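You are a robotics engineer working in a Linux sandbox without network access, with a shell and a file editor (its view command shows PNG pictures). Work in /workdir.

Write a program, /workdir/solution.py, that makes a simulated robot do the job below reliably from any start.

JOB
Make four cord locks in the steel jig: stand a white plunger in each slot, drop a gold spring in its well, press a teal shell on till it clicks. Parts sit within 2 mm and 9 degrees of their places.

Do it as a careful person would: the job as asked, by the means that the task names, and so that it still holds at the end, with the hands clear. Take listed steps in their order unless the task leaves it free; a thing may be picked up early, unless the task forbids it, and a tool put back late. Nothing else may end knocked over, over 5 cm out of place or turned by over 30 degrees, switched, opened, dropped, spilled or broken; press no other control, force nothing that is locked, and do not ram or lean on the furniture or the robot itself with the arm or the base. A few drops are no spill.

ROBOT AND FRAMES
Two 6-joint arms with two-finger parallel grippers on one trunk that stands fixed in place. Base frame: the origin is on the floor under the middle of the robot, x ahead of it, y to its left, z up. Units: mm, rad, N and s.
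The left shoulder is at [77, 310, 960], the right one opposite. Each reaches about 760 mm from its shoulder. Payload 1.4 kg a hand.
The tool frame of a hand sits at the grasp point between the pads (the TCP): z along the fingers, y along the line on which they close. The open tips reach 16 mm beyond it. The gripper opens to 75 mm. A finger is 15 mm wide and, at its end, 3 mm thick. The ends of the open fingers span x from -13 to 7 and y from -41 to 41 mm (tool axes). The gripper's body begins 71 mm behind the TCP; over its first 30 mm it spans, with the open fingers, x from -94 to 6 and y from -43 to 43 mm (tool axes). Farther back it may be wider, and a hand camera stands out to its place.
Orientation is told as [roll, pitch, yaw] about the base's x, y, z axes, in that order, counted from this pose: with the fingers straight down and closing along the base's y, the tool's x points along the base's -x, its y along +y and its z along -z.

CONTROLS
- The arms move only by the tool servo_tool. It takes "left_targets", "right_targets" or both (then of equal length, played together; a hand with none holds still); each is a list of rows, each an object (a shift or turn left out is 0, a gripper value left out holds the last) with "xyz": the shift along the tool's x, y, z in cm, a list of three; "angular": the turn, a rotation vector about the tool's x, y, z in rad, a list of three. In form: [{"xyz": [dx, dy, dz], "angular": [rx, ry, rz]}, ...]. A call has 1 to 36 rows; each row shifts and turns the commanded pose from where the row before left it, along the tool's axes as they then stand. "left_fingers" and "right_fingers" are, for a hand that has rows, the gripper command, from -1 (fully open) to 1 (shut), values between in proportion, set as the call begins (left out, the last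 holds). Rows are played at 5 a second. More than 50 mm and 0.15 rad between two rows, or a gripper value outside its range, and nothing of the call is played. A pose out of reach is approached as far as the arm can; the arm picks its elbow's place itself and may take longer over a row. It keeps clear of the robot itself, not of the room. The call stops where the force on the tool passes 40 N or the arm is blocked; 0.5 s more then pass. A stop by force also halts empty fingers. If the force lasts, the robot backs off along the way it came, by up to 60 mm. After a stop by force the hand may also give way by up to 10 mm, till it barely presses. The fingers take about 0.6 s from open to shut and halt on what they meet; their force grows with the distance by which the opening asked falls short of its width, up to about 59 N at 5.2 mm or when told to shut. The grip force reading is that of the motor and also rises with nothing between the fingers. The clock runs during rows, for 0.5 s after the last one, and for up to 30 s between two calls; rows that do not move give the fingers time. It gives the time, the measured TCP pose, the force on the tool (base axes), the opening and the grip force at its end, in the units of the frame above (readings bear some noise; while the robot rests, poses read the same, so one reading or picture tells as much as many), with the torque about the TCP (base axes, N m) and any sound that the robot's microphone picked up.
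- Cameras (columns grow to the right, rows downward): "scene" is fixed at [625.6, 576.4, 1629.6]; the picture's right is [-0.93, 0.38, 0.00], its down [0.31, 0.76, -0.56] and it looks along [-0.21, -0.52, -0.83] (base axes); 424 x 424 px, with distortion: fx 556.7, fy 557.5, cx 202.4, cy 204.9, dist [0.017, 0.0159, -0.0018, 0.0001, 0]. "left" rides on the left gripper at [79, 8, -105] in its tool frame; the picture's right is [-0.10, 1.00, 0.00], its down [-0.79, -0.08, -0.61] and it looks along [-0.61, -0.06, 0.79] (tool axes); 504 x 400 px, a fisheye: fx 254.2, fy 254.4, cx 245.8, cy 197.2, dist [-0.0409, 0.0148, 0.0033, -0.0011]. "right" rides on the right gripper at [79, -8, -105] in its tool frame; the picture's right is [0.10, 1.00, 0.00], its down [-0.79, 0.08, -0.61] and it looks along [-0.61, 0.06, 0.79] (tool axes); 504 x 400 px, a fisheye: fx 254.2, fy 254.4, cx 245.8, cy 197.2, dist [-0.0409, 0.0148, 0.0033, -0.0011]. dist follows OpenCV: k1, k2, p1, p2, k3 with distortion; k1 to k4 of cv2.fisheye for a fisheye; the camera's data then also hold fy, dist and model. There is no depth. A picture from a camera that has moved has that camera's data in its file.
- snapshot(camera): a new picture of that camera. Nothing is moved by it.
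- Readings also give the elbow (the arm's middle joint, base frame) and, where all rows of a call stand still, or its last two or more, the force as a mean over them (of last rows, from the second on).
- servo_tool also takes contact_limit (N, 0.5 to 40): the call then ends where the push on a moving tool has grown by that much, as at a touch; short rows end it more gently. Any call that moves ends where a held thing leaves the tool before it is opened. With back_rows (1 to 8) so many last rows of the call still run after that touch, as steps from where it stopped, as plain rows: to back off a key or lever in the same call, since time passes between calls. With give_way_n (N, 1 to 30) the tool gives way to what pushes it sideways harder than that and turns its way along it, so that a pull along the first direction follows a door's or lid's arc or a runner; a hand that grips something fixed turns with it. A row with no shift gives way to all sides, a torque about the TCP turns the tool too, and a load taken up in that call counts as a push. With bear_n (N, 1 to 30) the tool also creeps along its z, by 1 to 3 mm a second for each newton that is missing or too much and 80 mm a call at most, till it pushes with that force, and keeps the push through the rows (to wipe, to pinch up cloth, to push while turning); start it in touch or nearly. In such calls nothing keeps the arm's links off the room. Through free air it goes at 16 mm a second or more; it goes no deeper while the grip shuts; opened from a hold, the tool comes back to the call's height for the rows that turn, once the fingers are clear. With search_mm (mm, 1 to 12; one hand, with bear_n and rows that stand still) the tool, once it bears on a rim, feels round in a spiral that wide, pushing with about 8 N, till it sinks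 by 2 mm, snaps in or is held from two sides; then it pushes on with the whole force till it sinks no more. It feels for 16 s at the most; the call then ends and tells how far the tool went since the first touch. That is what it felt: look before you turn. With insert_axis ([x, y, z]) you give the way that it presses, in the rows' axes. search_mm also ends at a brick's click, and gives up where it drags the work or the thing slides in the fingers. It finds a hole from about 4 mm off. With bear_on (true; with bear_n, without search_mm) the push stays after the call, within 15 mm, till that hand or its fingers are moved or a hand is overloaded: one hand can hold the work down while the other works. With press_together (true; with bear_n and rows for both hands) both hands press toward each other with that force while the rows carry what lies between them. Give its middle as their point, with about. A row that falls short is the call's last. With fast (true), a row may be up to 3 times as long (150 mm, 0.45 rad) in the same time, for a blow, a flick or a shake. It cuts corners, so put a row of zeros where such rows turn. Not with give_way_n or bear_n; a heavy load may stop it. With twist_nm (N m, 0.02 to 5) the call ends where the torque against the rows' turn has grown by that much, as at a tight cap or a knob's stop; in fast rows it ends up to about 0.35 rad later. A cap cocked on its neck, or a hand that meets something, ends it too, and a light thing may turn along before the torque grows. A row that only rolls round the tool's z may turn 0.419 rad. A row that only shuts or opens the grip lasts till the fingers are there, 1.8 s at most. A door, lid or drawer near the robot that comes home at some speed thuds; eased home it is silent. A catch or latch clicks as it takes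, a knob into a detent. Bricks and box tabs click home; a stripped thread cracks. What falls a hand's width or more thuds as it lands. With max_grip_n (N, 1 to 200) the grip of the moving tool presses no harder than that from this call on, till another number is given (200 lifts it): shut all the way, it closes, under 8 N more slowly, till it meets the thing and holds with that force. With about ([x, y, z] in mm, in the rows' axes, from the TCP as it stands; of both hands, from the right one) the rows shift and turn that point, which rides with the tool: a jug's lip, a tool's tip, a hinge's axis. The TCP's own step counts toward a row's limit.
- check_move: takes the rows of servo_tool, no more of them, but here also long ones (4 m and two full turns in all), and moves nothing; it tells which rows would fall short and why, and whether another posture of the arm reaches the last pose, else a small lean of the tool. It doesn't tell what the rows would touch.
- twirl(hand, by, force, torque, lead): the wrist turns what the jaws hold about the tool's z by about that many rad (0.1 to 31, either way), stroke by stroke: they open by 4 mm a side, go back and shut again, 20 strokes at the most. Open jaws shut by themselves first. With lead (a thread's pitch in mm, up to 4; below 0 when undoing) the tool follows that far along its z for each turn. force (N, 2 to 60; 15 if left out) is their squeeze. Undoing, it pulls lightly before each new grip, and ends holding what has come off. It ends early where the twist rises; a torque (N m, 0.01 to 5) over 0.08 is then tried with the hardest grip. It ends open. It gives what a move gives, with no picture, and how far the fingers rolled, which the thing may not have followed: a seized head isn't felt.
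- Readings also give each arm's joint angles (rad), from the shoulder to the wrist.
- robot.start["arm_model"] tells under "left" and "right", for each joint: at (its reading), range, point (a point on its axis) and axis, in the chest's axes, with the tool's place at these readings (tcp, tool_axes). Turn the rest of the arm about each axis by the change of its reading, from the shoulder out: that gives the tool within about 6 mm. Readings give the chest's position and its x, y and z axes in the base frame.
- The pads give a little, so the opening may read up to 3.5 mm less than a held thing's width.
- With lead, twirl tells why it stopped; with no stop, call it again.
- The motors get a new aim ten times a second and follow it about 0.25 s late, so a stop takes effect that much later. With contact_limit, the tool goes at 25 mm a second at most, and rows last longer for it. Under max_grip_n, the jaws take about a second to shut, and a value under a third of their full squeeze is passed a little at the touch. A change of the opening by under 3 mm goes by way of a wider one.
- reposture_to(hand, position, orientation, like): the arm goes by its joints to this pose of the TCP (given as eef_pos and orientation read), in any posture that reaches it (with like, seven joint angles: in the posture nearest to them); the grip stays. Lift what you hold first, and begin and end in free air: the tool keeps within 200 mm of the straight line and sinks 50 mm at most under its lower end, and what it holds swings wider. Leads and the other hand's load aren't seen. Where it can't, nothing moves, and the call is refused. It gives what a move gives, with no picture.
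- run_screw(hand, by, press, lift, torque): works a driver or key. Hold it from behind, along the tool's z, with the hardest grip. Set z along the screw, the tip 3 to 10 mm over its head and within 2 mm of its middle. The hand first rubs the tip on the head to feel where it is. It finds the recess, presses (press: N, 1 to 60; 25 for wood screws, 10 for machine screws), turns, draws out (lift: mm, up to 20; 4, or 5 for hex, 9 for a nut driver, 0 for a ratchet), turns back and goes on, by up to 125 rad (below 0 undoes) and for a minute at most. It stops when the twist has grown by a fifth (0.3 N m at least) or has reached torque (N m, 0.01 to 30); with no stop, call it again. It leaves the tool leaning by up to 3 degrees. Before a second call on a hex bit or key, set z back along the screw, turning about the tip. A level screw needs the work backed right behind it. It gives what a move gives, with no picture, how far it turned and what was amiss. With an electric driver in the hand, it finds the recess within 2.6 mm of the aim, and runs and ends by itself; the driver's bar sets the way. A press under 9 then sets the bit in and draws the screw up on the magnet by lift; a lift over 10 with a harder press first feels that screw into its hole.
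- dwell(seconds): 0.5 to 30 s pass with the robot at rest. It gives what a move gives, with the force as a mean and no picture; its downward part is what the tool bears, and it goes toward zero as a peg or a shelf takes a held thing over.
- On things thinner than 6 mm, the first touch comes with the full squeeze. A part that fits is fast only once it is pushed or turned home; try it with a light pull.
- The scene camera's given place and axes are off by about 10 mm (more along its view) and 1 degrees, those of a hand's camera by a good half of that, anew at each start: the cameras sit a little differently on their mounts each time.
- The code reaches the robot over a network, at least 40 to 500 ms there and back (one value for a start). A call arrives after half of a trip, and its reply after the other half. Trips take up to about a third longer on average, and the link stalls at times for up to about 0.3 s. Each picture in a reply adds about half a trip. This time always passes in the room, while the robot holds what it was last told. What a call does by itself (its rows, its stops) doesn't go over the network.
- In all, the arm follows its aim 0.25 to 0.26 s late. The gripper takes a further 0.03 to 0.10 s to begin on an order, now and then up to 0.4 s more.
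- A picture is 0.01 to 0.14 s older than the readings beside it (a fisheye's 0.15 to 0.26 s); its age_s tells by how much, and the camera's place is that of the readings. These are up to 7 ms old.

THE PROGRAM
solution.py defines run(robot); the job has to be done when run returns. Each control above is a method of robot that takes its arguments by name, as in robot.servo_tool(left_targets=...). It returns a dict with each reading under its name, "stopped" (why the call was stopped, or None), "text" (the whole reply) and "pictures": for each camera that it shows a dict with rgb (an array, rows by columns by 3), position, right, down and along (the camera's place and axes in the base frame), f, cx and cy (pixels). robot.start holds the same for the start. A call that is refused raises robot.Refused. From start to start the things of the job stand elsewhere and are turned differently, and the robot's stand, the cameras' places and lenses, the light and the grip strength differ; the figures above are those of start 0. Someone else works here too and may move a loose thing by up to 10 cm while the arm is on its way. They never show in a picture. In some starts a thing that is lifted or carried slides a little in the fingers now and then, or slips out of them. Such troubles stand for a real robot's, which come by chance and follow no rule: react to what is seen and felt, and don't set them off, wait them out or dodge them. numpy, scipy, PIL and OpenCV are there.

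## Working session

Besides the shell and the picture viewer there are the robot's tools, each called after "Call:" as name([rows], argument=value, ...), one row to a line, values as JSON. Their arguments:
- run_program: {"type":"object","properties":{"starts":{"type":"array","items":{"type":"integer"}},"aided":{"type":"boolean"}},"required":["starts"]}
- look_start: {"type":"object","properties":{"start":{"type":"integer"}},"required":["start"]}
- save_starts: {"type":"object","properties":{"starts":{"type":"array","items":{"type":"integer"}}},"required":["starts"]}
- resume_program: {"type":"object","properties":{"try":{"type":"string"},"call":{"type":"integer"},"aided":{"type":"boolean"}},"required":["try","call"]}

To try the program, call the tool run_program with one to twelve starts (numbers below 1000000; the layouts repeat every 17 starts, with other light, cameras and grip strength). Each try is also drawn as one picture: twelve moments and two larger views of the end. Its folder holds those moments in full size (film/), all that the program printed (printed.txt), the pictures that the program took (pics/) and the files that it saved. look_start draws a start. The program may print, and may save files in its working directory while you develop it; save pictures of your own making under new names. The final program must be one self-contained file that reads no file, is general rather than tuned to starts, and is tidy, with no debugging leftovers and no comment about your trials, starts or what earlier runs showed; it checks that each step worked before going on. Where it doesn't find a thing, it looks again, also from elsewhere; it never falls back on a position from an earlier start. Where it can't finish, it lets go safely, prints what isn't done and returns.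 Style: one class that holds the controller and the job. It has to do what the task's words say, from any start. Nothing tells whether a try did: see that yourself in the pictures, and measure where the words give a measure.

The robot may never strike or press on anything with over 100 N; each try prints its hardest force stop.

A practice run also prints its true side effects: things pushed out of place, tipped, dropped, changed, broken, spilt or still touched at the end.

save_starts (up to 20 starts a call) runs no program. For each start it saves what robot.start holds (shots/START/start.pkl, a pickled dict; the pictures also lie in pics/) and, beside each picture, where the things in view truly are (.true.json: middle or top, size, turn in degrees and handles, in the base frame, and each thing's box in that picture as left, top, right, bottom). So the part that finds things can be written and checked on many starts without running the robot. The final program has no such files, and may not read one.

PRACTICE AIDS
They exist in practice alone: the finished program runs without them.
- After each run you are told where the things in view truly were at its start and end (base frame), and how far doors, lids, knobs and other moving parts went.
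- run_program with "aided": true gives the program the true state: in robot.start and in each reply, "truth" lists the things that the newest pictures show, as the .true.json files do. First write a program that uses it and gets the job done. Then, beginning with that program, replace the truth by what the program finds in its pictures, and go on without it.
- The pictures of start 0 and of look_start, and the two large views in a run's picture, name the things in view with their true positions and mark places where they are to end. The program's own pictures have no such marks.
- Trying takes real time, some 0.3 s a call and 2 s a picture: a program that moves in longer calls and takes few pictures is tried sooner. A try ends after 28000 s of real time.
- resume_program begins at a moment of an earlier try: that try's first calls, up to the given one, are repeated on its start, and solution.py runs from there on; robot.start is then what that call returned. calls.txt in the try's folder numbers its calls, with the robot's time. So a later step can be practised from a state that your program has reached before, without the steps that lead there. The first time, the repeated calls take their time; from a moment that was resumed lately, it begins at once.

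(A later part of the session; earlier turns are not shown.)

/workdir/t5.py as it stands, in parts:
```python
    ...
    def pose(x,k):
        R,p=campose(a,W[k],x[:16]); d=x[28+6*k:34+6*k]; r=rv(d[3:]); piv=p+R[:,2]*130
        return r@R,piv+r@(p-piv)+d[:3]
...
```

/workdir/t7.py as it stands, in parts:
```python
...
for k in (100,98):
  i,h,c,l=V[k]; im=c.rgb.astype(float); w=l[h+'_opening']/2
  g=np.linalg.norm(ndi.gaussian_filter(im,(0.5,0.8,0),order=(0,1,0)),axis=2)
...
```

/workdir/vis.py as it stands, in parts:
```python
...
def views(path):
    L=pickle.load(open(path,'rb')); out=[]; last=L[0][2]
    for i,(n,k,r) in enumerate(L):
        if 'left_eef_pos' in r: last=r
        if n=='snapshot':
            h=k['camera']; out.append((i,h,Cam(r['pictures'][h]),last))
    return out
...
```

```bash
mkdir -p /workdir/src; cd /workdir/src; cat > a_head.py <<'E'
"""Assemble four cord locks in the steel jig, guided by the hand cameras.

Lengths are in mm and angles in rad. A pose is a pair (position, 3x3 axes). "Read" poses are what
the motors report; "true" poses are the filter's estimate of where the hand really is.
"""
from types import SimpleNamespace

import cv2
import numpy as np
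from scipy import ndimage
from scipy.spatial.transform import Rotation

HANDS = ("left", "right")
SIDE = {"left": 1.0, "right": -1.0}
JOINTS = [0, 1, 3, 4, 5, 6]
UP = np.array([0.0, 0.0, 1.0])
FINGERS_DOWN = np.diag([-1.0, 1.0, -1.0])
MAX_OPENING = 75.0
TIP = 16.0  # how far the fingertips reach beyond the TCP
TABLE_GUESS = 740.0  # only the starting value of the filter

# Length, width, height, and the places of the slots or pockets.
POCKETS = [(x, y) for x in (-30.0, 30.0) for y in (-24.0, 24.0)]
FIXTURES = {
    "jig": (188.0, 44.0, 20.6, [(x, 0.0) for x in (-69.0, -23.0, 23.0, 69.0)]),
    "plunger": (110.0, 84.0, 18.0, POCKETS),
    "spring": (140.0, 30.0, 18.0, [(x, 0.0) for x in (-54.0, -18.0, 18.0, 54.0)]),
    "shell": (110.0, 84.0, 18.0, POCKETS),
}

# Filter state: for each arm its camera mount, joint offsets, sag and a local remainder;
# then x, y and yaw of each fixture, and the table's height.
ARM_SPREAD = np.r_[[1.0] * 3, [0.006] * 3, [0.03] * 6, [0.01] * 4, [0.8] * 3, [0.004] * 3]
ARM_STATE = {"left": np.arange(0, 22), "right": np.arange(22, 44)}
FIXTURE_STATE = {name: np.arange(44 + 3 * i, 47 + 3 * i) for i, name in enumerate(FIXTURES)}
TABLE_STATE = 56


def turn(vector):
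    """Rotation matrix of a rotation vector."""
    return cv2.Rodrigues(np.asarray(vector, float))[0]


def turn_of(matrix):
    """Rotation vector of a rotation matrix."""
    return Rotation.from_matrix(matrix).as_rotvec()


def tool_axes(heading, tilt=0.0):
    """Fingers down, the camera looking toward heading, the tips swung that way by tilt."""
    return turn(heading * UP) @ turn([0.0, -tilt, 0.0]) @ FINGERS_DOWN


def unit(vectors):
    return vectors / (np.linalg.norm(vectors, axis=-1, keepdims=True) + 1e-12)


def outline(length, width, step=4.0):
    """Points on a level rectangle about the origin, with their tangents and outward normals."""
    points, tangents, normals = [], [], []
    for axis, half, offset in ((0, length / 2, width / 2), (1, width / 2, length / 2)):
        for sign in (-1.0, 1.0):
            tangent, normal = np.eye(3)[axis], sign * np.eye(3)[1 - axis]
            for along in np.linspace(2 - half, half - 2, max(2, int(2 * half / step))):
                points.append(along * tangent + offset * normal)
                tangents.append(tangent)
                normals.append(normal)
    return np.array(points), np.array(tangents), np.array(normals)


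def finger_thickness(z):
    """Thickness of a finger's front face at the tool's z."""
    return np.interp(z, [-55.0, -13.0, TIP], [24.4, 6.5, 1.3])


def sample(image, pixels):
    """Bilinear samples of an image at an array of (column, row) pairs."""
    flat = np.asarray(pixels, np.float32).reshape(-1, pixels.shape[-2], 2)
    values = cv2.remap(image, flat[..., 0], flat[..., 1], cv2.INTER_LINEAR, borderMode=cv2.BORDER_REPLICATE)
    return values.reshape(pixels.shape[:-1] + image.shape[2:])


def edge_field(image, blur):
    """Doubled direction of the colour edges as two channels; weak edges count less."""
    smooth = cv2.GaussianBlur(image, (0, 0), blur)
    gx, gy = (cv2.Sobel(smooth, cv2.CV_32F, dx, 1 - dx) / 8 for dx in (1, 0))
    xx, yy, xy = (gx * gx).sum(-1), (gy * gy).sum(-1), (gx * gy).sum(-1)
    return np.stack([xx - yy, 2 * xy], -1) / (xx + yy + 30.0)[..., None]


class GiveUp(Exception):
    """A step that could not be done."""


E
cat > b_core.py <<'E'
class CordLockJob:
    def __init__(self, robot):
        self.robot = robot
        self.reading = robot.start
        self.arms = {hand: self.build_arm(hand) for hand in HANDS}
        self.state = np.zeros(TABLE_STATE + 1)
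        self.state[TABLE_STATE] = TABLE_GUESS
        self.spread = np.diag(np.r_[ARM_SPREAD, ARM_SPREAD, np.ones(12), 6.0] ** 2)
        self.found = set()
        self.outlines = {name: outline(*size[:2]) for name, size in FIXTURES.items()}

    # ---------------------------------------------------------------- kinematics

    def build_arm(self, hand):
        start = self.robot.start
        model, chest = start["arm_model"][hand], np.array(start["chest position"])
        arm = SimpleNamespace(
            at=np.array(model["at"])[JOINTS], limits=np.array(model["range"])[JOINTS],
            points=np.array(model["point"])[JOINTS] + chest, axes=unit(np.array(model["axis"])[JOINTS]),
            tool=(np.array(model["tcp"]) + chest, Rotation.from_matrix(np.array(model["tool_axes"]).T).as_matrix()))
        (tcp, axes), joint_axes, arm.upright = self.chain(arm, np.array([0, 0, 1, 1, 1, 0]) * np.pi / 2)
        arm.signs = np.sign([joint_axes[0, 2], joint_axes[4, 0], joint_axes[5, 2]])
        arm.wrist = axes.T @ (np.r_[arm.upright[5, :2], arm.upright[4, 2]] - tcp)
        arm.command = arm.last_look = position, axes = self.read_pose(hand)
        picture = start["pictures"][hand]
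        camera_axes = Rotation.from_matrix(np.array([picture[key] for key in ("right", "down", "along")]).T)
        arm.mount = axes.T @ (picture["position"] - position), axes.T @ camera_axes.as_matrix()
        return arm

    @staticmethod
    def chain(arm, angles):
        """The tool's pose at these joint angles, with each joint's axis and a point on it."""
        axes, shift, joint_axes, points = np.eye(3), np.zeros(3), [], []
        for axis, point, change in zip(arm.axes, arm.points, angles - arm.at):
            joint_axes.append(axes @ axis)
            points.append(axes @ point + shift)
            step = turn(axis * change)
            shift, axes = shift + axes @ (point - step @ point), axes @ step
        return (axes @ arm.tool[0] + shift, axes @ arm.tool[1]), np.array(joint_axes), np.array(points)

    def solve(self, hand, pose):
        """Joint angles for a pose, and the margin (rad) to the nearest limit; below 0 if out of reach."""
        arm = self.arms[hand]
        base, shoulder, elbow, wrist, knuckle = arm.upright[:5]
        centre = pose[0] + pose[1] @ arm.wrist - base
        azimuth = np.arctan2(centre[1], centre[0])
        pitch, roll, spin = Rotation.from_matrix(turn(-azimuth * UP) @ pose[1] @ FINGERS_DOWN).as_euler("YXZ")
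        drop, forearm = wrist[2] - knuckle[2], wrist - elbow
        out = np.hypot(*centre[:2]) - (shoulder[0] - base[0]) + drop * np.sin(pitch)
        up = centre[2] + base[2] - shoulder[2] + drop * np.cos(pitch)
        upper, lower = elbow[2] - shoulder[2], np.linalg.norm(forearm)
        cosine = (out ** 2 + up ** 2 - upper ** 2 - lower ** 2) / (2 * upper * lower)
        bend = np.arccos(np.clip(cosine, -1, 1))
        lean = np.arctan2(out, up) - np.arctan2(lower * np.sin(bend), upper + lower * np.cos(bend))
        fold = bend + np.arctan2(forearm[2], forearm[0])
        angles = np.array([azimuth * arm.signs[0], lean, fold, np.pi + pitch - lean - fold,
                           np.pi / 2 + roll * arm.signs[1], spin * arm.signs[2]])
        straight = (bend - 0.15) / 2 if cosine < 1 else -0.075 - (cosine - 1)
        return angles, min(straight, np.min(angles - arm.limits[:, 0]) - 0.03, np.min(arm.limits[:, 1] - angles) - 0.03)

    def read_pose(self, hand):
        axes = Rotation.from_euler("xyz", self.reading[hand + "_orientation"]).as_matrix() @ FINGERS_DOWN
        return np.array(self.reading[hand + "_eef_pos"], float), axes

    def posture(self, hand, read):
        """Joint angles of a read pose, and the weight's leverage on the four joints that sag."""
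        angles = self.solve(hand, read)[0]
        (tcp, axes), joint_axes, points = self.chain(self.arms[hand], angles)
        weights = ((points[2], 1.5, 2), (points[3], 1.0, 3), (tcp + axes @ [-44.0, 0.0, -120.0], 1.0, 6))
        levers = [sum(mass * (centre - points[j]) for centre, mass, link in weights if link > j) for j in range(1, 5)]
        return angles, (np.cross(levers, -UP) * joint_axes[1:5]).sum(1) / 100

    def tool_at(self, hand, posture, state):
        """True pose of the tool in a posture, for one value of the filter's state."""
        errors = state[ARM_STATE[hand]]
        angles = posture[0] + errors[6:12] + np.r_[0, errors[12:16] * posture[1], 0]
        position, axes = self.chain(self.arms[hand], angles)[0]
        return position + errors[16:19], turn(errors[19:22]) @ axes

    def camera_at(self, hand, posture, state):
        position, axes = self.tool_at(hand, posture, state)
        errors, mount = state[ARM_STATE[hand]], self.arms[hand].mount
        axes = axes @ turn(errors[3:6])
        return position + axes @ (mount[0] + errors[:3]), axes @ mount[1]

    def true_pose(self, hand, read=None):
        return self.tool_at(hand, self.posture(hand, read or self.read_pose(hand)), self.state)

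    def read_for(self, hand, true):
        """What the motors will read when the tool truly has this pose."""
        read = true
        for _ in range(4):
            position, axes = self.true_pose(hand, read)
            model_position, model_axes = self.chain(self.arms[hand], self.solve(hand, read)[0])[0]
            read = model_position + true[0] - position, true[1] @ axes.T @ model_axes
        return read

    # ---------------------------------------------------------------- fixtures

    def fixture_pose(self, name, state=None):
        """Middle of a fixture's top face, and its axes."""
        state = self.state if state is None else state
        x, y, yaw = state[FIXTURE_STATE[name]]
        return np.array([x, y, state[TABLE_STATE] + FIXTURES[name][2]]), turn(yaw * UP)

    def seat(self, name, index, height=0.0):
        """The point this high over the mouth of a slot or pocket."""
        centre, axes = self.fixture_pose(name)
        return centre + axes @ np.r_[FIXTURES[name][3][index], height]

    def loosen(self, name, shift, angle):
        """Allow for a fixture having been nudged."""
        index = FIXTURE_STATE[name]
        self.spread[index, index] += np.array([shift, shift, angle]) ** 2

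E
cat > c_vision.py <<'E'
    # ---------------------------------------------------------------- pictures

    def make_view(self, hand, picture):
        read = self.read_pose(hand)
        view = SimpleNamespace(
            hand=hand, image=np.asarray(picture["rgb"], np.float32), read=read, posture=self.posture(hand, read),
            opening=self.reading[hand + "_opening"], focal=np.array([picture["f"], picture["fy"]]),
            centre=np.array([picture["cx"], picture["cy"]]), dist=np.array(picture["dist"]), seen={})
        self.mask_gripper(view)
        return view

    @staticmethod
    def project(view, camera, points):
        """Fisheye pixels of points, for a camera pose in the same frame."""
        local = (points - camera[0]) @ camera[1]
        radius = np.hypot(local[..., 0], local[..., 1]) + 1e-9
        angle = np.arctan2(radius, local[..., 2])
        angle = angle * np.polyval(np.r_[view.dist[::-1], 1.0], angle ** 2)
        return local[..., :2] * (angle / radius)[..., None] * view.focal + view.centre

    @staticmethod
    def rays(view, camera, pixels):
        plane = (np.asarray(pixels, float) - view.centre) / view.focal
        radius = np.linalg.norm(plane, axis=-1, keepdims=True) + 1e-9
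        angle = radius
        for _ in range(6):
            angle = radius / np.polyval(np.r_[view.dist[::-1], 1.0], angle ** 2)
        return np.concatenate([plane / radius * np.sin(angle), np.cos(angle)], -1) @ camera[1].T

    def camera_in_tool(self, hand):
        errors, mount = self.state[ARM_STATE[hand]], self.arms[hand].mount
        return turn(errors[3:6]) @ (mount[0] + errors[:3]), turn(errors[3:6]) @ mount[1]

    def fill_hull(self, mask, view, camera, points, value=0, margin=0):
        hull = cv2.convexHull(np.round(self.project(view, camera, np.array(points)) * 8).astype(np.int32))
        cv2.fillConvexPoly(mask, hull, value, shift=3)
        if margin:
            cv2.polylines(mask, [hull], True, value, 2 * margin + 1, shift=3)

    def mask_gripper(self, view):
        """Mark the pixels that show the room, not the gripper or the lens's rim."""
        view.free = np.zeros(view.image.shape[:2], np.uint8)
        cv2.circle(view.free, tuple(int(c) for c in view.centre), 262, 1, -1)
        view.free[[0, 1, -2, -1]] = view.free[:, [0, 1, -2, -1]] = 0
        camera = self.camera_in_tool(view.hand)
        backs = {TIP: -6.0, -13.0: -22.0, -55.0: -70.0}
        for sign in (-1, 1):
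            for levels in ((TIP, -13.0), (-13.0, -55.0)):
                corners = [(x, sign * (view.opening / 2 + y), z) for z in levels for x in (7.0, backs[z])
                           for y in (0.0, finger_thickness(z))]
                self.fill_hull(view.free, view, camera, corners, margin=3)
        wide = max(50.0, view.opening / 2 + 26)
        body = [(x, y, z) for x in (8.0, -90.0) for y in np.linspace(-wide, wide, 7) for z in (-54.0, -150.0)]
        self.fill_hull(view.free, view, camera, body, margin=3)

    @staticmethod
    def is_free(mask, pixels):
        columns, rows = np.moveaxis(np.round(pixels).astype(int), -1, 0)
        return mask[np.clip(rows, 0, mask.shape[0] - 1), np.clip(columns, 0, mask.shape[1] - 1)] > 0

    def find_edges(self, view, camera, edges, reach):
        """For each edge point, the strongest colour step within reach pixels across the edge."""
        points, tangents, normals = edges
        pixels = self.project(view, camera, points)
        along = unit(self.project(view, camera, points + 0.1 * tangents) - pixels)
        across = along[:, ::-1] * [1, -1]
        across *= np.sign(((self.project(view, camera, points + 0.1 * normals) - pixels) * across).sum(1))[:, None]
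        offsets = np.arange(-reach - 2, reach + 2.01, 0.25)
        line = pixels[:, None] + offsets[:, None] * across[:, None]
        profile = np.mean([sample(view.image, line + a * along[:, None]) for a in (-1.5, -0.5, 0.5, 1.5)], 0)
        slope = 4 * np.linalg.norm(ndimage.gaussian_filter1d(profile, 2.4, axis=1, order=1, mode="nearest"), axis=2)
        peaks = (slope >= np.roll(slope, 1, 1)) & (slope > np.roll(slope, -1, 1)) & (np.abs(offsets) <= reach)
        best = np.argmax(peaks * np.sqrt(slope) * np.exp(-0.5 * (offsets / reach) ** 2), 1)
        rows, index = np.arange(len(best)), np.clip(best, 1, len(offsets) - 2)
        before, peak, after = (slope[rows, index + k] for k in (-1, 0, 1))
        offset = offsets[index] + 0.125 * (before - after) / np.minimum(before - 2 * peak + after, -1e-6)
        return pixels + np.where(best > 0, offset, 0)[:, None] * across, across, np.where(best > 0, peak, 0.0)

    def calibrate_fingers(self, views):
        """Place a hand's camera relative to its fingertips, from pictures at different openings."""
        arm = self.arms[views[0].hand]
        levels = np.r_[np.arange(12.0, -11, -2), np.arange(-17.0, -48, -4)]
        models = []
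        for view in views:
            points, tangents, normals = [], [], []
            for sign in (-1, 1):
                for z in levels:
                    points.append((7.0, sign * (view.opening / 2 + finger_thickness(z)), z))
                    tangents.append((0.0, sign * (finger_thickness(z + 1) - finger_thickness(z)), 1.0))
                    normals.append((0.0, sign, 0.0))
                points += [(5.5, sign * (view.opening / 2 + 0.9), TIP)] * 3
                tangents += [(0.0, 1.0, 0.0)] * 3
                normals += [(1.0, 0.0, 1.0)] * 3
            models.append([np.array(part, float) for part in (points, tangents, normals)])

        def mount(change):
            return turn(change[3:]) @ (arm.mount[0] + change[:3]), turn(change[3:]) @ arm.mount[1]

        steps = np.arange(-15.0, 15.1, 1.0)
        shifts = np.stack(np.meshgrid(steps, steps, steps[::2]), -1).reshape(-1, 3) @ arm.mount[1].T
        score = -np.linalg.norm(shifts, axis=1) * 0.002
        for view, (points, tangents, _) in zip(views, models):
            along = self.project(view, arm.mount, points + tangents) - self.project(view, arm.mount, points)
            angle = 2 * np.arctan2(along[:, 0], -along[:, 1])
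            field = sample(edge_field(view.image, 1.0), self.project(view, arm.mount, points - shifts[:, None]))
            score = score + (field[..., 0] * np.cos(angle) + field[..., 1] * np.sin(angle)).mean(1) / len(views)
        change, prior = np.r_[shifts[np.argmax(score)], 0, 0, 0], np.diag(1 / np.repeat([8.0, 0.008], 3) ** 2)
        for reach in (4, 3, 2, 2):
            marks = [self.find_edges(view, mount(change), model, reach) for view, model in zip(views, models)]
            strength = np.concatenate([np.minimum(mark[2] / 15, 1) ** 2 for mark in marks])

            def misses(value):
                return np.concatenate([((self.project(view, mount(value), model[0]) - mark[0]) * mark[1]).sum(1)
                                       for view, model, mark in zip(views, models, marks)])

            for _ in range(3):
                miss = misses(change)
                slopes = np.stack([(misses(change + h) - miss) / h.sum() for h in np.diag([.01] * 3 + [1e-4] * 3)], 1)
                weighted = slopes.T * strength / (1 + (miss / (reach / 4)) ** 2) ** 2 / 0.5 ** 2
                change = change - np.linalg.solve(weighted @ slopes + prior, weighted @ miss + prior @ change)
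        self.debug = misses(change), strength, change
        if np.mean((np.abs(misses(change)) < 0.8) & (strength > 0.1)) < 0.55:
            return False
        arm.mount = mount(change)
        for view in views:
            self.mask_gripper(view)
        return True

E
cd /workdir; cat > build.sh <<'E'
cd /workdir; cat src/[a-y]_*.py > job.py
E
sh build.sh; cat > off.py <<'E'
import pickle, json, numpy as np, cv2, time
from types import SimpleNamespace
import job
from job import *
np.set_printoptions(suppress=True,linewidth=200,precision=2)
def save(name,im): cv2.imwrite(name,np.clip(im,0,255).astype(np.uint8)[...,::-1])
def mk(st): return CordLockJob(SimpleNamespace(start=st))
def logviews(path):
    L=pickle.load(open(path,'rb')); J=mk(L[0][2]); out={}
    for i,(n,k,r) in enumerate(L):
        if 'left_eef_pos' in r: J.reading=r
        if n=='snapshot' and k['camera']!='scene': out[i]=J.make_view(k['camera'],r['pictures'][k['camera']])
    return J,out,L
def grid(ims,cols):
    ims=list(ims); h=max(i.shape[0] for i in ims); w=max(i.shape[1] for i in ims)
    ims=[np.pad(i,((0,h-i.shape[0]),(0,w-i.shape[1]),(0,0))) for i in ims]
    while len(ims)%cols: ims.append(ims[0]*0)
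    return np.vstack([np.hstack(ims[i:i+cols]) for i in range(0,len(ims),cols)])
E
cat > t9.py <<'E'
from off import *
C=[];M=[]
for s in range(17):
    st=pickle.load(open(f'shots/{s}/start.pkl','rb')); J=mk(st)
    for h in HANDS:
        v=J.make_view(h,st['pictures'][h]); ok=J.calibrate_fingers([v]); m,w,c=J.debug; C.append(c); M.append(np.where((w>0.3)&(np.abs(m)<1.5),m,np.nan))
        print(s,h,ok,c[:3],np.degrees(c[3:]),np.mean(np.abs(m)<0.8).round(2))
print(np.mean(C,0),np.std(C,0)); print(np.nanmedian(M,0).reshape(2,-1))
ims=[]
for run in ('006_start3','006_start8'):
  J,V,L=logviews(f'runs/{run}/log.pkl')
  for h in HANDS:
    W=[v for v in V.values() if v.hand==h]; m0=J.arms[h].mount
    for sel in ([0],[0,1],[0,2],[0,5,7],[1,5],[0,8,12,16]):
        J.arms[h].mount=m0; ok=J.calibrate_fingers([W[k] for k in sel]); m,w,c=J.debug; print(h,sel,ok,J.arms[h].mount[0],np.degrees(c[3:]),np.mean(np.abs(m)<0.8).round(2),m[np.abs(m)<.8].std().round(2))
    print(m.reshape(8,-1).round(1)[:4])
    for k in (0,8): ims.append(W[k].image*(0.6+0.6*W[k].free[...,None])+30*(1-W[k].free[...,None]))
save('pics/m.png',grid(ims[:6],3))
E
python3 t9.py
```

```text
0 left True [-4.32 -2.67  1.61] [-0.08 -0.4   0.63] 0.96
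0 right True [-2.59 -4.7  -2.56] [-0.66 -0.15 -0.17] 0.98
1 left True [-0.28 -2.77  3.16] [-0.58 -0.    0.1 ] 0.98
1 right True [ 0.31 -7.74 -0.83] [ 0.07 -0.42  0.3 ] 0.98
2 left True [-7.72 -2.    6.45] [ 0.05 -0.15  0.25] 0.93
2 right True [-8.76 -2.58  3.41] [-0.23 -0.14 -0.26] 1.0
3 left True [-8.41 -2.13  4.46] [-0.3   0.02 -0.3 ] 0.96
3 right True [ 1.36 -5.58 -1.9 ] [-0.13 -0.43  0.43] 0.98
4 left True [2.96 1.87 2.  ] [-0.24 -0.22  0.64] 0.98
4 right True [ 3.95 -0.57  5.73] [-0.16 -0.07  0.02] 1.0
5 left True [ 2.53 -0.67 -6.79] [ 0.11 -0.03  0.05] 0.98
5 right True [-5.33  2.95 11.3 ] [-0.15  0.21  0.3 ] 1.0
6 left True [-3.3  -7.44  3.26] [ 0.01 -0.11  0.04] 0.8
6 right True [-2.23  1.03 -9.72] [ 0.35 -0.53 -0.35] 1.0
7 left True [-10.83  -3.37   8.94] [ 0.14 -0.38  0.35] 1.0
7 right True [-9.25 -1.43  9.88] [-0.4  -0.37  0.43] 1.0
8 left True [-7.03 -4.71 12.32] [ 0.05 -0.32 -0.29] 1.0
8 right True [ 3.   -0.36  1.33] [ 0.05 -0.31 -0.37] 1.0
9 left True [-9.85  3.23  3.71] [-0.12 -0.23 -0.07] 0.98
9 right True [ 3.58  0.8  -3.29] [-0.2  -0.02  0.  ] 1.0
10 left True [ 0.07 -0.01  0.28] [-0.4  -0.13 -0.23] 0.96
10 right True [-5.61 -3.75  6.48] [ 0.24 -0.72 -0.03] 1.0
11 left True [ 6.2   3.92 -1.64] [-0.17  0.2  -0.23] 1.0
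11 right True [-1.09  2.18  2.04] [-0.1  -0.29 -0.01] 1.0
12 left True [-11.23  -3.16   1.07] [-0.28 -0.07 -0.41] 1.0
12 right True [3.15 0.88 1.05] [-0.38 -0.33 -0.11] 1.0
13 left True [ 2.76  7.15 -1.31] [-0.6   0.14  0.04] 0.98
13 right True [0.66 0.55 3.65] [-0.57 -0.71  0.44] 0.85
14 left True [ 1.83 -0.28 -5.16] [0.42 0.03 0.05] 0.98
14 right True [-1.5  -4.15  9.61] [-0.04 -0.38 -0.04] 1.0
15 left True [-2.56  0.04  0.71] [ 0.15 -0.12  0.12] 1.0
15 right True [ 0.43  1.21 -2.52] [ 0.06 -0.52  0.16] 1.0
16 left True [-1.26 -1.    7.4 ] [ 0.    0.33 -0.06] 1.0
16 right True [ 3.32 -2.09  0.21] [ 0.21 -0.47 -0.04] 1.0
[-1.97 -1.1   2.19 -0.   -0.    0.  ] [4.82 3.16 5.01 0.   0.   0.  ]
[[ 0.02 -0.03 -0.02 -0.01  0.   -0.    0.    0.02  0.    0.   -0.03 -0.01 -0.13 -0.08 -0.06  0.    0.03  0.06  0.09  0.15 -0.01 -0.01 -0.01]
 [ 0.03  0.01 -0.03 -0.01 -0.01 -0.01  0.    0.01  0.01  0.02 -0.01 -0.   -0.12 -0.08 -0.03 -0.03 -0.02  0.07  0.09  0.08  0.01  0.01  0.01]]
left [0] True [  70.71    5.17 -100.25] [-0.3  -0.05 -0.2 ] 0.98 0.09
left [0, 1] True [ 70.17   4.65 -98.95] [-0.42  0.1  -0.38] 0.86 0.16
left [0, 2] True [  70.75    6.99 -100.22] [-0.07 -0.16  0.55] 0.87 0.18
left [0, 5, 7] True [  70.9     7.14 -100.26] [-0.09 -0.24  0.62] 0.87 0.19
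left [1, 5] True [ 65.73   4.9  -92.21] [-0.29  0.13 -0.08] 0.8 0.39
left [0, 8, 12, 16] True [  70.58    5.6  -102.47] [-0.78  0.15  0.44] 0.77 0.28
[[ 0.3  0.2  0.2 -0.  -0.1  0.1  0.1  0.1  0.1  0.1 -0.  -0.1  0.  -0.  -0.1 -0.  -0.1 -0.1 -0.  -0.4  0.1  0.1  0.1]
 [ 0.3  0.  -0.1 -0.1 -0.1 -0.  -0.1  0.   0.1  0.   0.2  0.2  1.2  1.4  1.5  1.7  1.8  2.  -0.3 -0.4 -1.9 -1.9 -1.9]
 [ 0.2 -0.2 -0.2 -0.2 -0.1 -0.1 -0.2 -0.3 -0.3 -0.3 -0.3 -0.4 -0.  -0.   0.2  0.   0.1  0.1 -0.2  0.1  1.   1.   1. ]
 [ 0.  -2.1  0.   0.   0.  -2.1 -2.1 -2.1 -2.1 -2.  -2.  -1.9 -0.8 -0.5 -0.8 -0.5 -0.1  0.   0.2  0.3  1.8  1.8  1.8]]
right [0] True [  82.21  -12.2  -106.34] [-0.12 -0.42  0.45] 0.98 0.1
right [0, 1] True [  82.36  -11.09 -105.7 ] [ 0.05 -0.53  0.84] 0.99 0.18
right [0, 2] True [  81.46  -11.19 -107.81] [0.41 0.07 0.49] 0.75 0.26
right [0, 5, 7] True [  80.92  -11.1  -108.26] [0.37 0.36 0.56] 0.63 0.36
right [1, 5] True [ 74.55 -11.   -96.45] [0.17 0.09 0.06] 0.88 0.32
right [0, 8, 12, 16] True [  80.69  -11.64 -107.73] [0.51 0.34 0.15] 0.72 0.23
[[ 0.  -0.2 -0.2 -0.1 -0.1 -0.   0.1  0.2  0.3  0.3 -0.5 -1.8  0.9  1.2  1.5  1.7  2.   2.2 -0.5 -0.1  0.9  0.9  0.9]
 [-0.1 -0.  -0.1 -0.1 -0.   0.  -0.   0.1  0.1  0.1  0.2  0.1 -0.1 -0.1 -0.   0.  -0.   0.1  0.2  0.1 -0.8 -0.8 -0.8]
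 [-2.  -2.2 -2.1 -2.1 -2.1 -2.2 -2.1 -2.  -2.  -2.1 -2.  -1.9 -1.3 -1.2  0.4  0.2  1.  -0.4 -0.1  0.   0.2  0.2  0.2]
 [ 0.3  0.1  0.1  0.2  0.2  0.1  0.1  0.2  0.2  0.2  0.4  0.8 -0.   0.2 -0.  -0.1  0.   0.   0.2  0.  -0.  -0.  -0. ]]
left [0] True [ 72.84   2.87 -92.12] [ 0.02 -0.35 -0.29] 1.0 0.11
left [0, 1] True [ 72.41   2.85 -91.15] [-0.04 -0.25 -0.26] 0.87 0.23
left [0, 2] True [ 72.49   3.02 -92.79] [ 0.2  -0.07 -0.34] 0.77 0.33
left [0, 5, 7] True [ 72.5    2.23 -93.4 ] [ 0.33 -0.02 -0.86] 0.69 0.23
left [1, 5] True [ 68.27   2.84 -85.68] [-0.08 -0.11 -0.09] 0.91 0.41
left [0, 8, 12, 16] True [ 71.97   2.77 -93.38] [-0.02  0.25 -0.31] 0.72 0.34
[[ 0.1 -0.3 -0.1  0.  -0.1 -0.1  0.  -0.3  0.   0.2  0.1  0.2  0.2  0.4  0.5  0.8  0.8  0.9  1.1  1.3  0.1  0.1  0.1]
 [-0.  -0.  -0.1 -0.1 -0.  -0.1 -0.1  0.   0.2  0.2  0.1  0.1  0.3  0.4  0.6  0.8  0.8  1.   1.2  1.3  0.2  0.2  0.2]
 [-1.1 -1.3 -1.3 -1.2 -1.3 -1.6 -1.4 -1.3 -1.3 -1.1 -1.2 -1.1 -0.7 -0.6 -0.5 -0.4 -0.3 -0.1  0.1  0.2  0.4  0.4  0.4]
 [-0.9 -1.2 -1.1 -1.2 -1.4 -1.1 -0.8 -0.9 -0.9 -0.9 -0.9 -0.6 -0.2 -0.1 -0.2  0.1 -0.2  0.  -0.4  0.2  0.1  0.1  0.1]]
right [0] True [  83.28   -8.73 -103.26] [ 0.19 -0.28 -0.27] 0.93 0.17
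right [0, 1] True [  83.03   -8.53 -102.32] [ 0.13 -0.31 -0.17] 0.91 0.25
right [0, 2] True [  82.76   -9.32 -105.26] [ 0.54  0.12 -0.83] 0.71 0.26
right [0, 5, 7] True [  82.97   -7.48 -105.26] [-0.16  0.15  0.65] 0.72 0.35
right [1, 5] True [ 75.92  -7.54 -92.72] [ 0.27 -0.21 -0.08] 0.78 0.32
right [0, 8, 12, 16] True [  82.49   -9.02 -105.51] [ 0.69  0.25 -0.83] 0.73 0.26
[[ 0.2  0.5  0.4  0.  -0.  -0.1 -0.2 -0.4 -0.6  0.2  0.1  0.2  1.1  1.2  1.3  1.5  0.9  2.   0.  -0.7  1.3  1.3  1.3]
 [ 0.1 -0.8 -0.1  0.1  0.1  0.1  0.1  0.   0.1  0.2  0.  -0.   0.1  0.   0.1  0.   0.   0.1  0.1  0.  -0.1 -0.1 -0.1]
 [-1.8 -1.9 -2.2 -0.1 -0.1 -2.1 -2.  -2.1 -2.2 -2.1 -2.  -2.  -1.  -0.8 -0.6 -0.4 -0.2 -0.1  0.2  0.5  1.3  1.3  1.3]
 [ 0.  -0.1 -0.2 -0.3 -0.1 -0.2 -0.3 -0.4 -1.  -1.1 -1.3 -1.3 -0.1 -0.1 -0.3 -0.2 -0.1 -0.  -0.  -0.   0.2  0.2  0.2]]
```

View /workdir/pics/m.png

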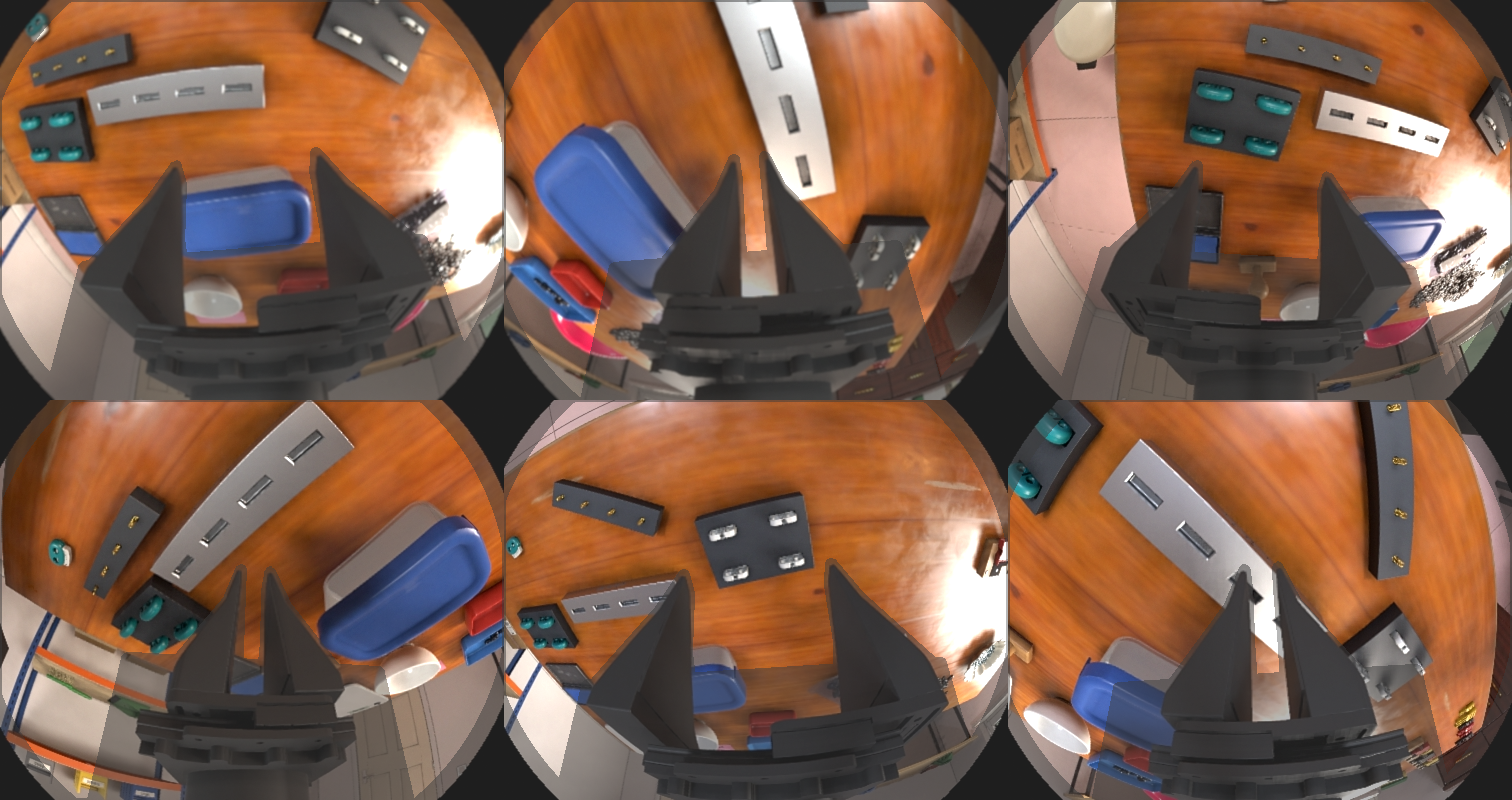

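```bash
cd /workdir; ls; ls src runs; cat build.sh; cat src/a_head.py src/b_core.py
```

```text
build.sh
job.py
kin.py
lay.py
mont.py
off.py
pics
runs
shots
solution.py
src
start0
t1.py
t2.py
t3.py
t4.py
t5.py
t6.py
t7.py
t8.py
t9.py
vis.py
xbase.py
runs:
002_start1
003_start1
004_start1
005_start1
006_start3
006_start8

src:
a_head.py
b_core.py
c_vision.py
cd /workdir; cat src/[a-y]_*.py > job.py
"""Assemble four cord locks in the steel jig, guided by the hand cameras.

Lengths are in mm and angles in rad. A pose is a pair (position, 3x3 axes). "Read" poses are what
the motors report; "true" poses are the filter's estimate of where the hand really is.
"""
from types import SimpleNamespace

import cv2
import numpy as np
from scipy import ndimage
from scipy.spatial.transform import Rotation

HANDS = ("left", "right")
SIDE = {"left": 1.0, "right": -1.0}
JOINTS = [0, 1, 3, 4, 5, 6]
UP = np.array([0.0, 0.0, 1.0])
FINGERS_DOWN = np.diag([-1.0, 1.0, -1.0])
MAX_OPENING = 75.0
TIP = 16.0  # how far the fingertips reach beyond the TCP
TABLE_GUESS = 740.0  # only the starting value of the filter

# Length, width, height, and the places of the slots or pockets.
POCKETS = [(x, y) for x in (-30.0, 30.0) for y in (-24.0, 24.0)]
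FIXTURES = {
    "jig": (188.0, 44.0, 20.6, [(x, 0.0) for x in (-69.0, -23.0, 23.0, 69.0)]),
    "plunger": (110.0, 84.0, 18.0, POCKETS),
    "spring": (140.0, 30.0, 18.0, [(x, 0.0) for x in (-54.0, -18.0, 18.0, 54.0)]),
    "shell": (110.0, 84.0, 18.0, POCKETS),
}

# Filter state: for each arm its camera mount, joint offsets, sag and a local remainder;
# then x, y and yaw of each fixture, and the table's height.
ARM_SPREAD = np.r_[[1.0] * 3, [0.006] * 3, [0.03] * 6, [0.01] * 4, [0.8] * 3, [0.004] * 3]
ARM_STATE = {"left": np.arange(0, 22), "right": np.arange(22, 44)}
FIXTURE_STATE = {name: np.arange(44 + 3 * i, 47 + 3 * i) for i, name in enumerate(FIXTURES)}
TABLE_STATE = 56


def turn(vector):
    """Rotation matrix of a rotation vector."""
    return cv2.Rodrigues(np.asarray(vector, float))[0]


def turn_of(matrix):
    """Rotation vector of a rotation matrix."""
    return Rotation.from_matrix(matrix).as_rotvec()


def tool_axes(heading, tilt=0.0):
    """Fingers down, the camera looking toward heading, the tips swung that way by tilt."""
    return turn(heading * UP) @ turn([0.0, -tilt, 0.0]) @ FINGERS_DOWN


def unit(vectors):
    return vectors / (np.linalg.norm(vectors, axis=-1, keepdims=True) + 1e-12)


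def outline(length, width, step=4.0):
    """Points on a level rectangle about the origin, with their tangents and outward normals."""
    points, tangents, normals = [], [], []
    for axis, half, offset in ((0, length / 2, width / 2), (1, width / 2, length / 2)):
        for sign in (-1.0, 1.0):
            tangent, normal = np.eye(3)[axis], sign * np.eye(3)[1 - axis]
            for along in np.linspace(2 - half, half - 2, max(2, int(2 * half / step))):
                points.append(along * tangent + offset * normal)
                tangents.append(tangent)
                normals.append(normal)
    return np.array(points), np.array(tangents), np.array(normals)


def finger_thickness(z):
    """Thickness of a finger's front face at the tool's z."""
    return np.interp(z, [-55.0, -13.0, TIP], [24.4, 6.5, 1.3])


def sample(image, pixels):
    """Bilinear samples of an image at an array of (column, row) pairs."""
    flat = np.asarray(pixels, np.float32).reshape(-1, pixels.shape[-2], 2)
    values = cv2.remap(image, flat[..., 0], flat[..., 1], cv2.INTER_LINEAR, borderMode=cv2.BORDER_REPLICATE)
    return values.reshape(pixels.shape[:-1] + image.shape[2:])


def edge_field(image, blur):
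    """Doubled direction of the colour edges as two channels; weak edges count less."""
    smooth = cv2.GaussianBlur(image, (0, 0), blur)
    gx, gy = (cv2.Sobel(smooth, cv2.CV_32F, dx, 1 - dx) / 8 for dx in (1, 0))
    xx, yy, xy = (gx * gx).sum(-1), (gy * gy).sum(-1), (gx * gy).sum(-1)
    return np.stack([xx - yy, 2 * xy], -1) / (xx + yy + 30.0)[..., None]


class GiveUp(Exception):
    """A step that could not be done."""


class CordLockJob:
    def __init__(self, robot):
        self.robot = robot
        self.reading = robot.start
        self.arms = {hand: self.build_arm(hand) for hand in HANDS}
        self.state = np.zeros(TABLE_STATE + 1)
        self.state[TABLE_STATE] = TABLE_GUESS
        self.spread = np.diag(np.r_[ARM_SPREAD, ARM_SPREAD, np.ones(12), 6.0] ** 2)
        self.found = set()
        self.outlines = {name: outline(*size[:2]) for name, size in FIXTURES.items()}

    # ---------------------------------------------------------------- kinematics

    def build_arm(self, hand):
        start = self.robot.start
        model, chest = start["arm_model"][hand], np.array(start["chest position"])
        arm = SimpleNamespace(
            at=np.array(model["at"])[JOINTS], limits=np.array(model["range"])[JOINTS],
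            points=np.array(model["point"])[JOINTS] + chest, axes=unit(np.array(model["axis"])[JOINTS]),
            tool=(np.array(model["tcp"]) + chest, Rotation.from_matrix(np.array(model["tool_axes"]).T).as_matrix()))
        (tcp, axes), joint_axes, arm.upright = self.chain(arm, np.array([0, 0, 1, 1, 1, 0]) * np.pi / 2)
        arm.signs = np.sign([joint_axes[0, 2], joint_axes[4, 0], joint_axes[5, 2]])
        arm.wrist = axes.T @ (np.r_[arm.upright[5, :2], arm.upright[4, 2]] - tcp)
        arm.command = arm.last_look = position, axes = self.read_pose(hand)
        picture = start["pictures"][hand]
        camera_axes = Rotation.from_matrix(np.array([picture[key] for key in ("right", "down", "along")]).T)
        arm.mount = axes.T @ (picture["position"] - position), axes.T @ camera_axes.as_matrix()
        return arm

    @staticmethod
    def chain(arm, angles):
        """The tool's pose at these joint angles, with each joint's axis and a point on it."""
        axes, shift, joint_axes, points = np.eye(3), np.zeros(3), [], []
        for axis, point, change in zip(arm.axes, arm.points, angles - arm.at):
            joint_axes.append(axes @ axis)
            points.append(axes @ point + shift)
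            step = turn(axis * change)
            shift, axes = shift + axes @ (point - step @ point), axes @ step
        return (axes @ arm.tool[0] + shift, axes @ arm.tool[1]), np.array(joint_axes), np.array(points)

    def solve(self, hand, pose):
        """Joint angles for a pose, and the margin (rad) to the nearest limit; below 0 if out of reach."""
        arm = self.arms[hand]
        base, shoulder, elbow, wrist, knuckle = arm.upright[:5]
        centre = pose[0] + pose[1] @ arm.wrist - base
        azimuth = np.arctan2(centre[1], centre[0])
        pitch, roll, spin = Rotation.from_matrix(turn(-azimuth * UP) @ pose[1] @ FINGERS_DOWN).as_euler("YXZ")
        drop, forearm = wrist[2] - knuckle[2], wrist - elbow
        out = np.hypot(*centre[:2]) - (shoulder[0] - base[0]) + drop * np.sin(pitch)
        up = centre[2] + base[2] - shoulder[2] + drop * np.cos(pitch)
        upper, lower = elbow[2] - shoulder[2], np.linalg.norm(forearm)
        cosine = (out ** 2 + up ** 2 - upper ** 2 - lower ** 2) / (2 * upper * lower)
        bend = np.arccos(np.clip(cosine, -1, 1))
        lean = np.arctan2(out, up) - np.arctan2(lower * np.sin(bend), upper + lower * np.cos(bend))
        fold = bend + np.arctan2(forearm[2], forearm[0])
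        angles = np.array([azimuth * arm.signs[0], lean, fold, np.pi + pitch - lean - fold,
                           np.pi / 2 + roll * arm.signs[1], spin * arm.signs[2]])
        straight = (bend - 0.15) / 2 if cosine < 1 else -0.075 - (cosine - 1)
        return angles, min(straight, np.min(angles - arm.limits[:, 0]) - 0.03, np.min(arm.limits[:, 1] - angles) - 0.03)

    def read_pose(self, hand):
        axes = Rotation.from_euler("xyz", self.reading[hand + "_orientation"]).as_matrix() @ FINGERS_DOWN
        return np.array(self.reading[hand + "_eef_pos"], float), axes

    def posture(self, hand, read):
        """Joint angles of a read pose, and the weight's leverage on the four joints that sag."""
        angles = self.solve(hand, read)[0]
        (tcp, axes), joint_axes, points = self.chain(self.arms[hand], angles)
        weights = ((points[2], 1.5, 2), (points[3], 1.0, 3), (tcp + axes @ [-44.0, 0.0, -120.0], 1.0, 6))
        levers = [sum(mass * (centre - points[j]) for centre, mass, link in weights if link > j) for j in range(1, 5)]
        return angles, (np.cross(levers, -UP) * joint_axes[1:5]).sum(1) / 100

    def tool_at(self, hand, posture, state):
        """True pose of the tool in a posture, for one value of the filter's state."""
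        errors = state[ARM_STATE[hand]]
        angles = posture[0] + errors[6:12] + np.r_[0, errors[12:16] * posture[1], 0]
        position, axes = self.chain(self.arms[hand], angles)[0]
        return position + errors[16:19], turn(errors[19:22]) @ axes

    def camera_at(self, hand, posture, state):
        position, axes = self.tool_at(hand, posture, state)
        errors, mount = state[ARM_STATE[hand]], self.arms[hand].mount
        axes = axes @ turn(errors[3:6])
        return position + axes @ (mount[0] + errors[:3]), axes @ mount[1]

    def true_pose(self, hand, read=None):
        return self.tool_at(hand, self.posture(hand, read or self.read_pose(hand)), self.state)

    def read_for(self, hand, true):
        """What the motors will read when the tool truly has this pose."""
        read = true
        for _ in range(4):
            position, axes = self.true_pose(hand, read)
            model_position, model_axes = self.chain(self.arms[hand], self.solve(hand, read)[0])[0]
            read = model_position + true[0] - position, true[1] @ axes.T @ model_axes
        return read

    # ---------------------------------------------------------------- fixtures

    def fixture_pose(self, name, state=None):
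        """Middle of a fixture's top face, and its axes."""
        state = self.state if state is None else state
        x, y, yaw = state[FIXTURE_STATE[name]]
        return np.array([x, y, state[TABLE_STATE] + FIXTURES[name][2]]), turn(yaw * UP)

    def seat(self, name, index, height=0.0):
        """The point this high over the mouth of a slot or pocket."""
        centre, axes = self.fixture_pose(name)
        return centre + axes @ np.r_[FIXTURES[name][3][index], height]

    def loosen(self, name, shift, angle):
        """Allow for a fixture having been nudged."""
        index = FIXTURE_STATE[name]
        self.spread[index, index] += np.array([shift, shift, angle]) ** 2
```

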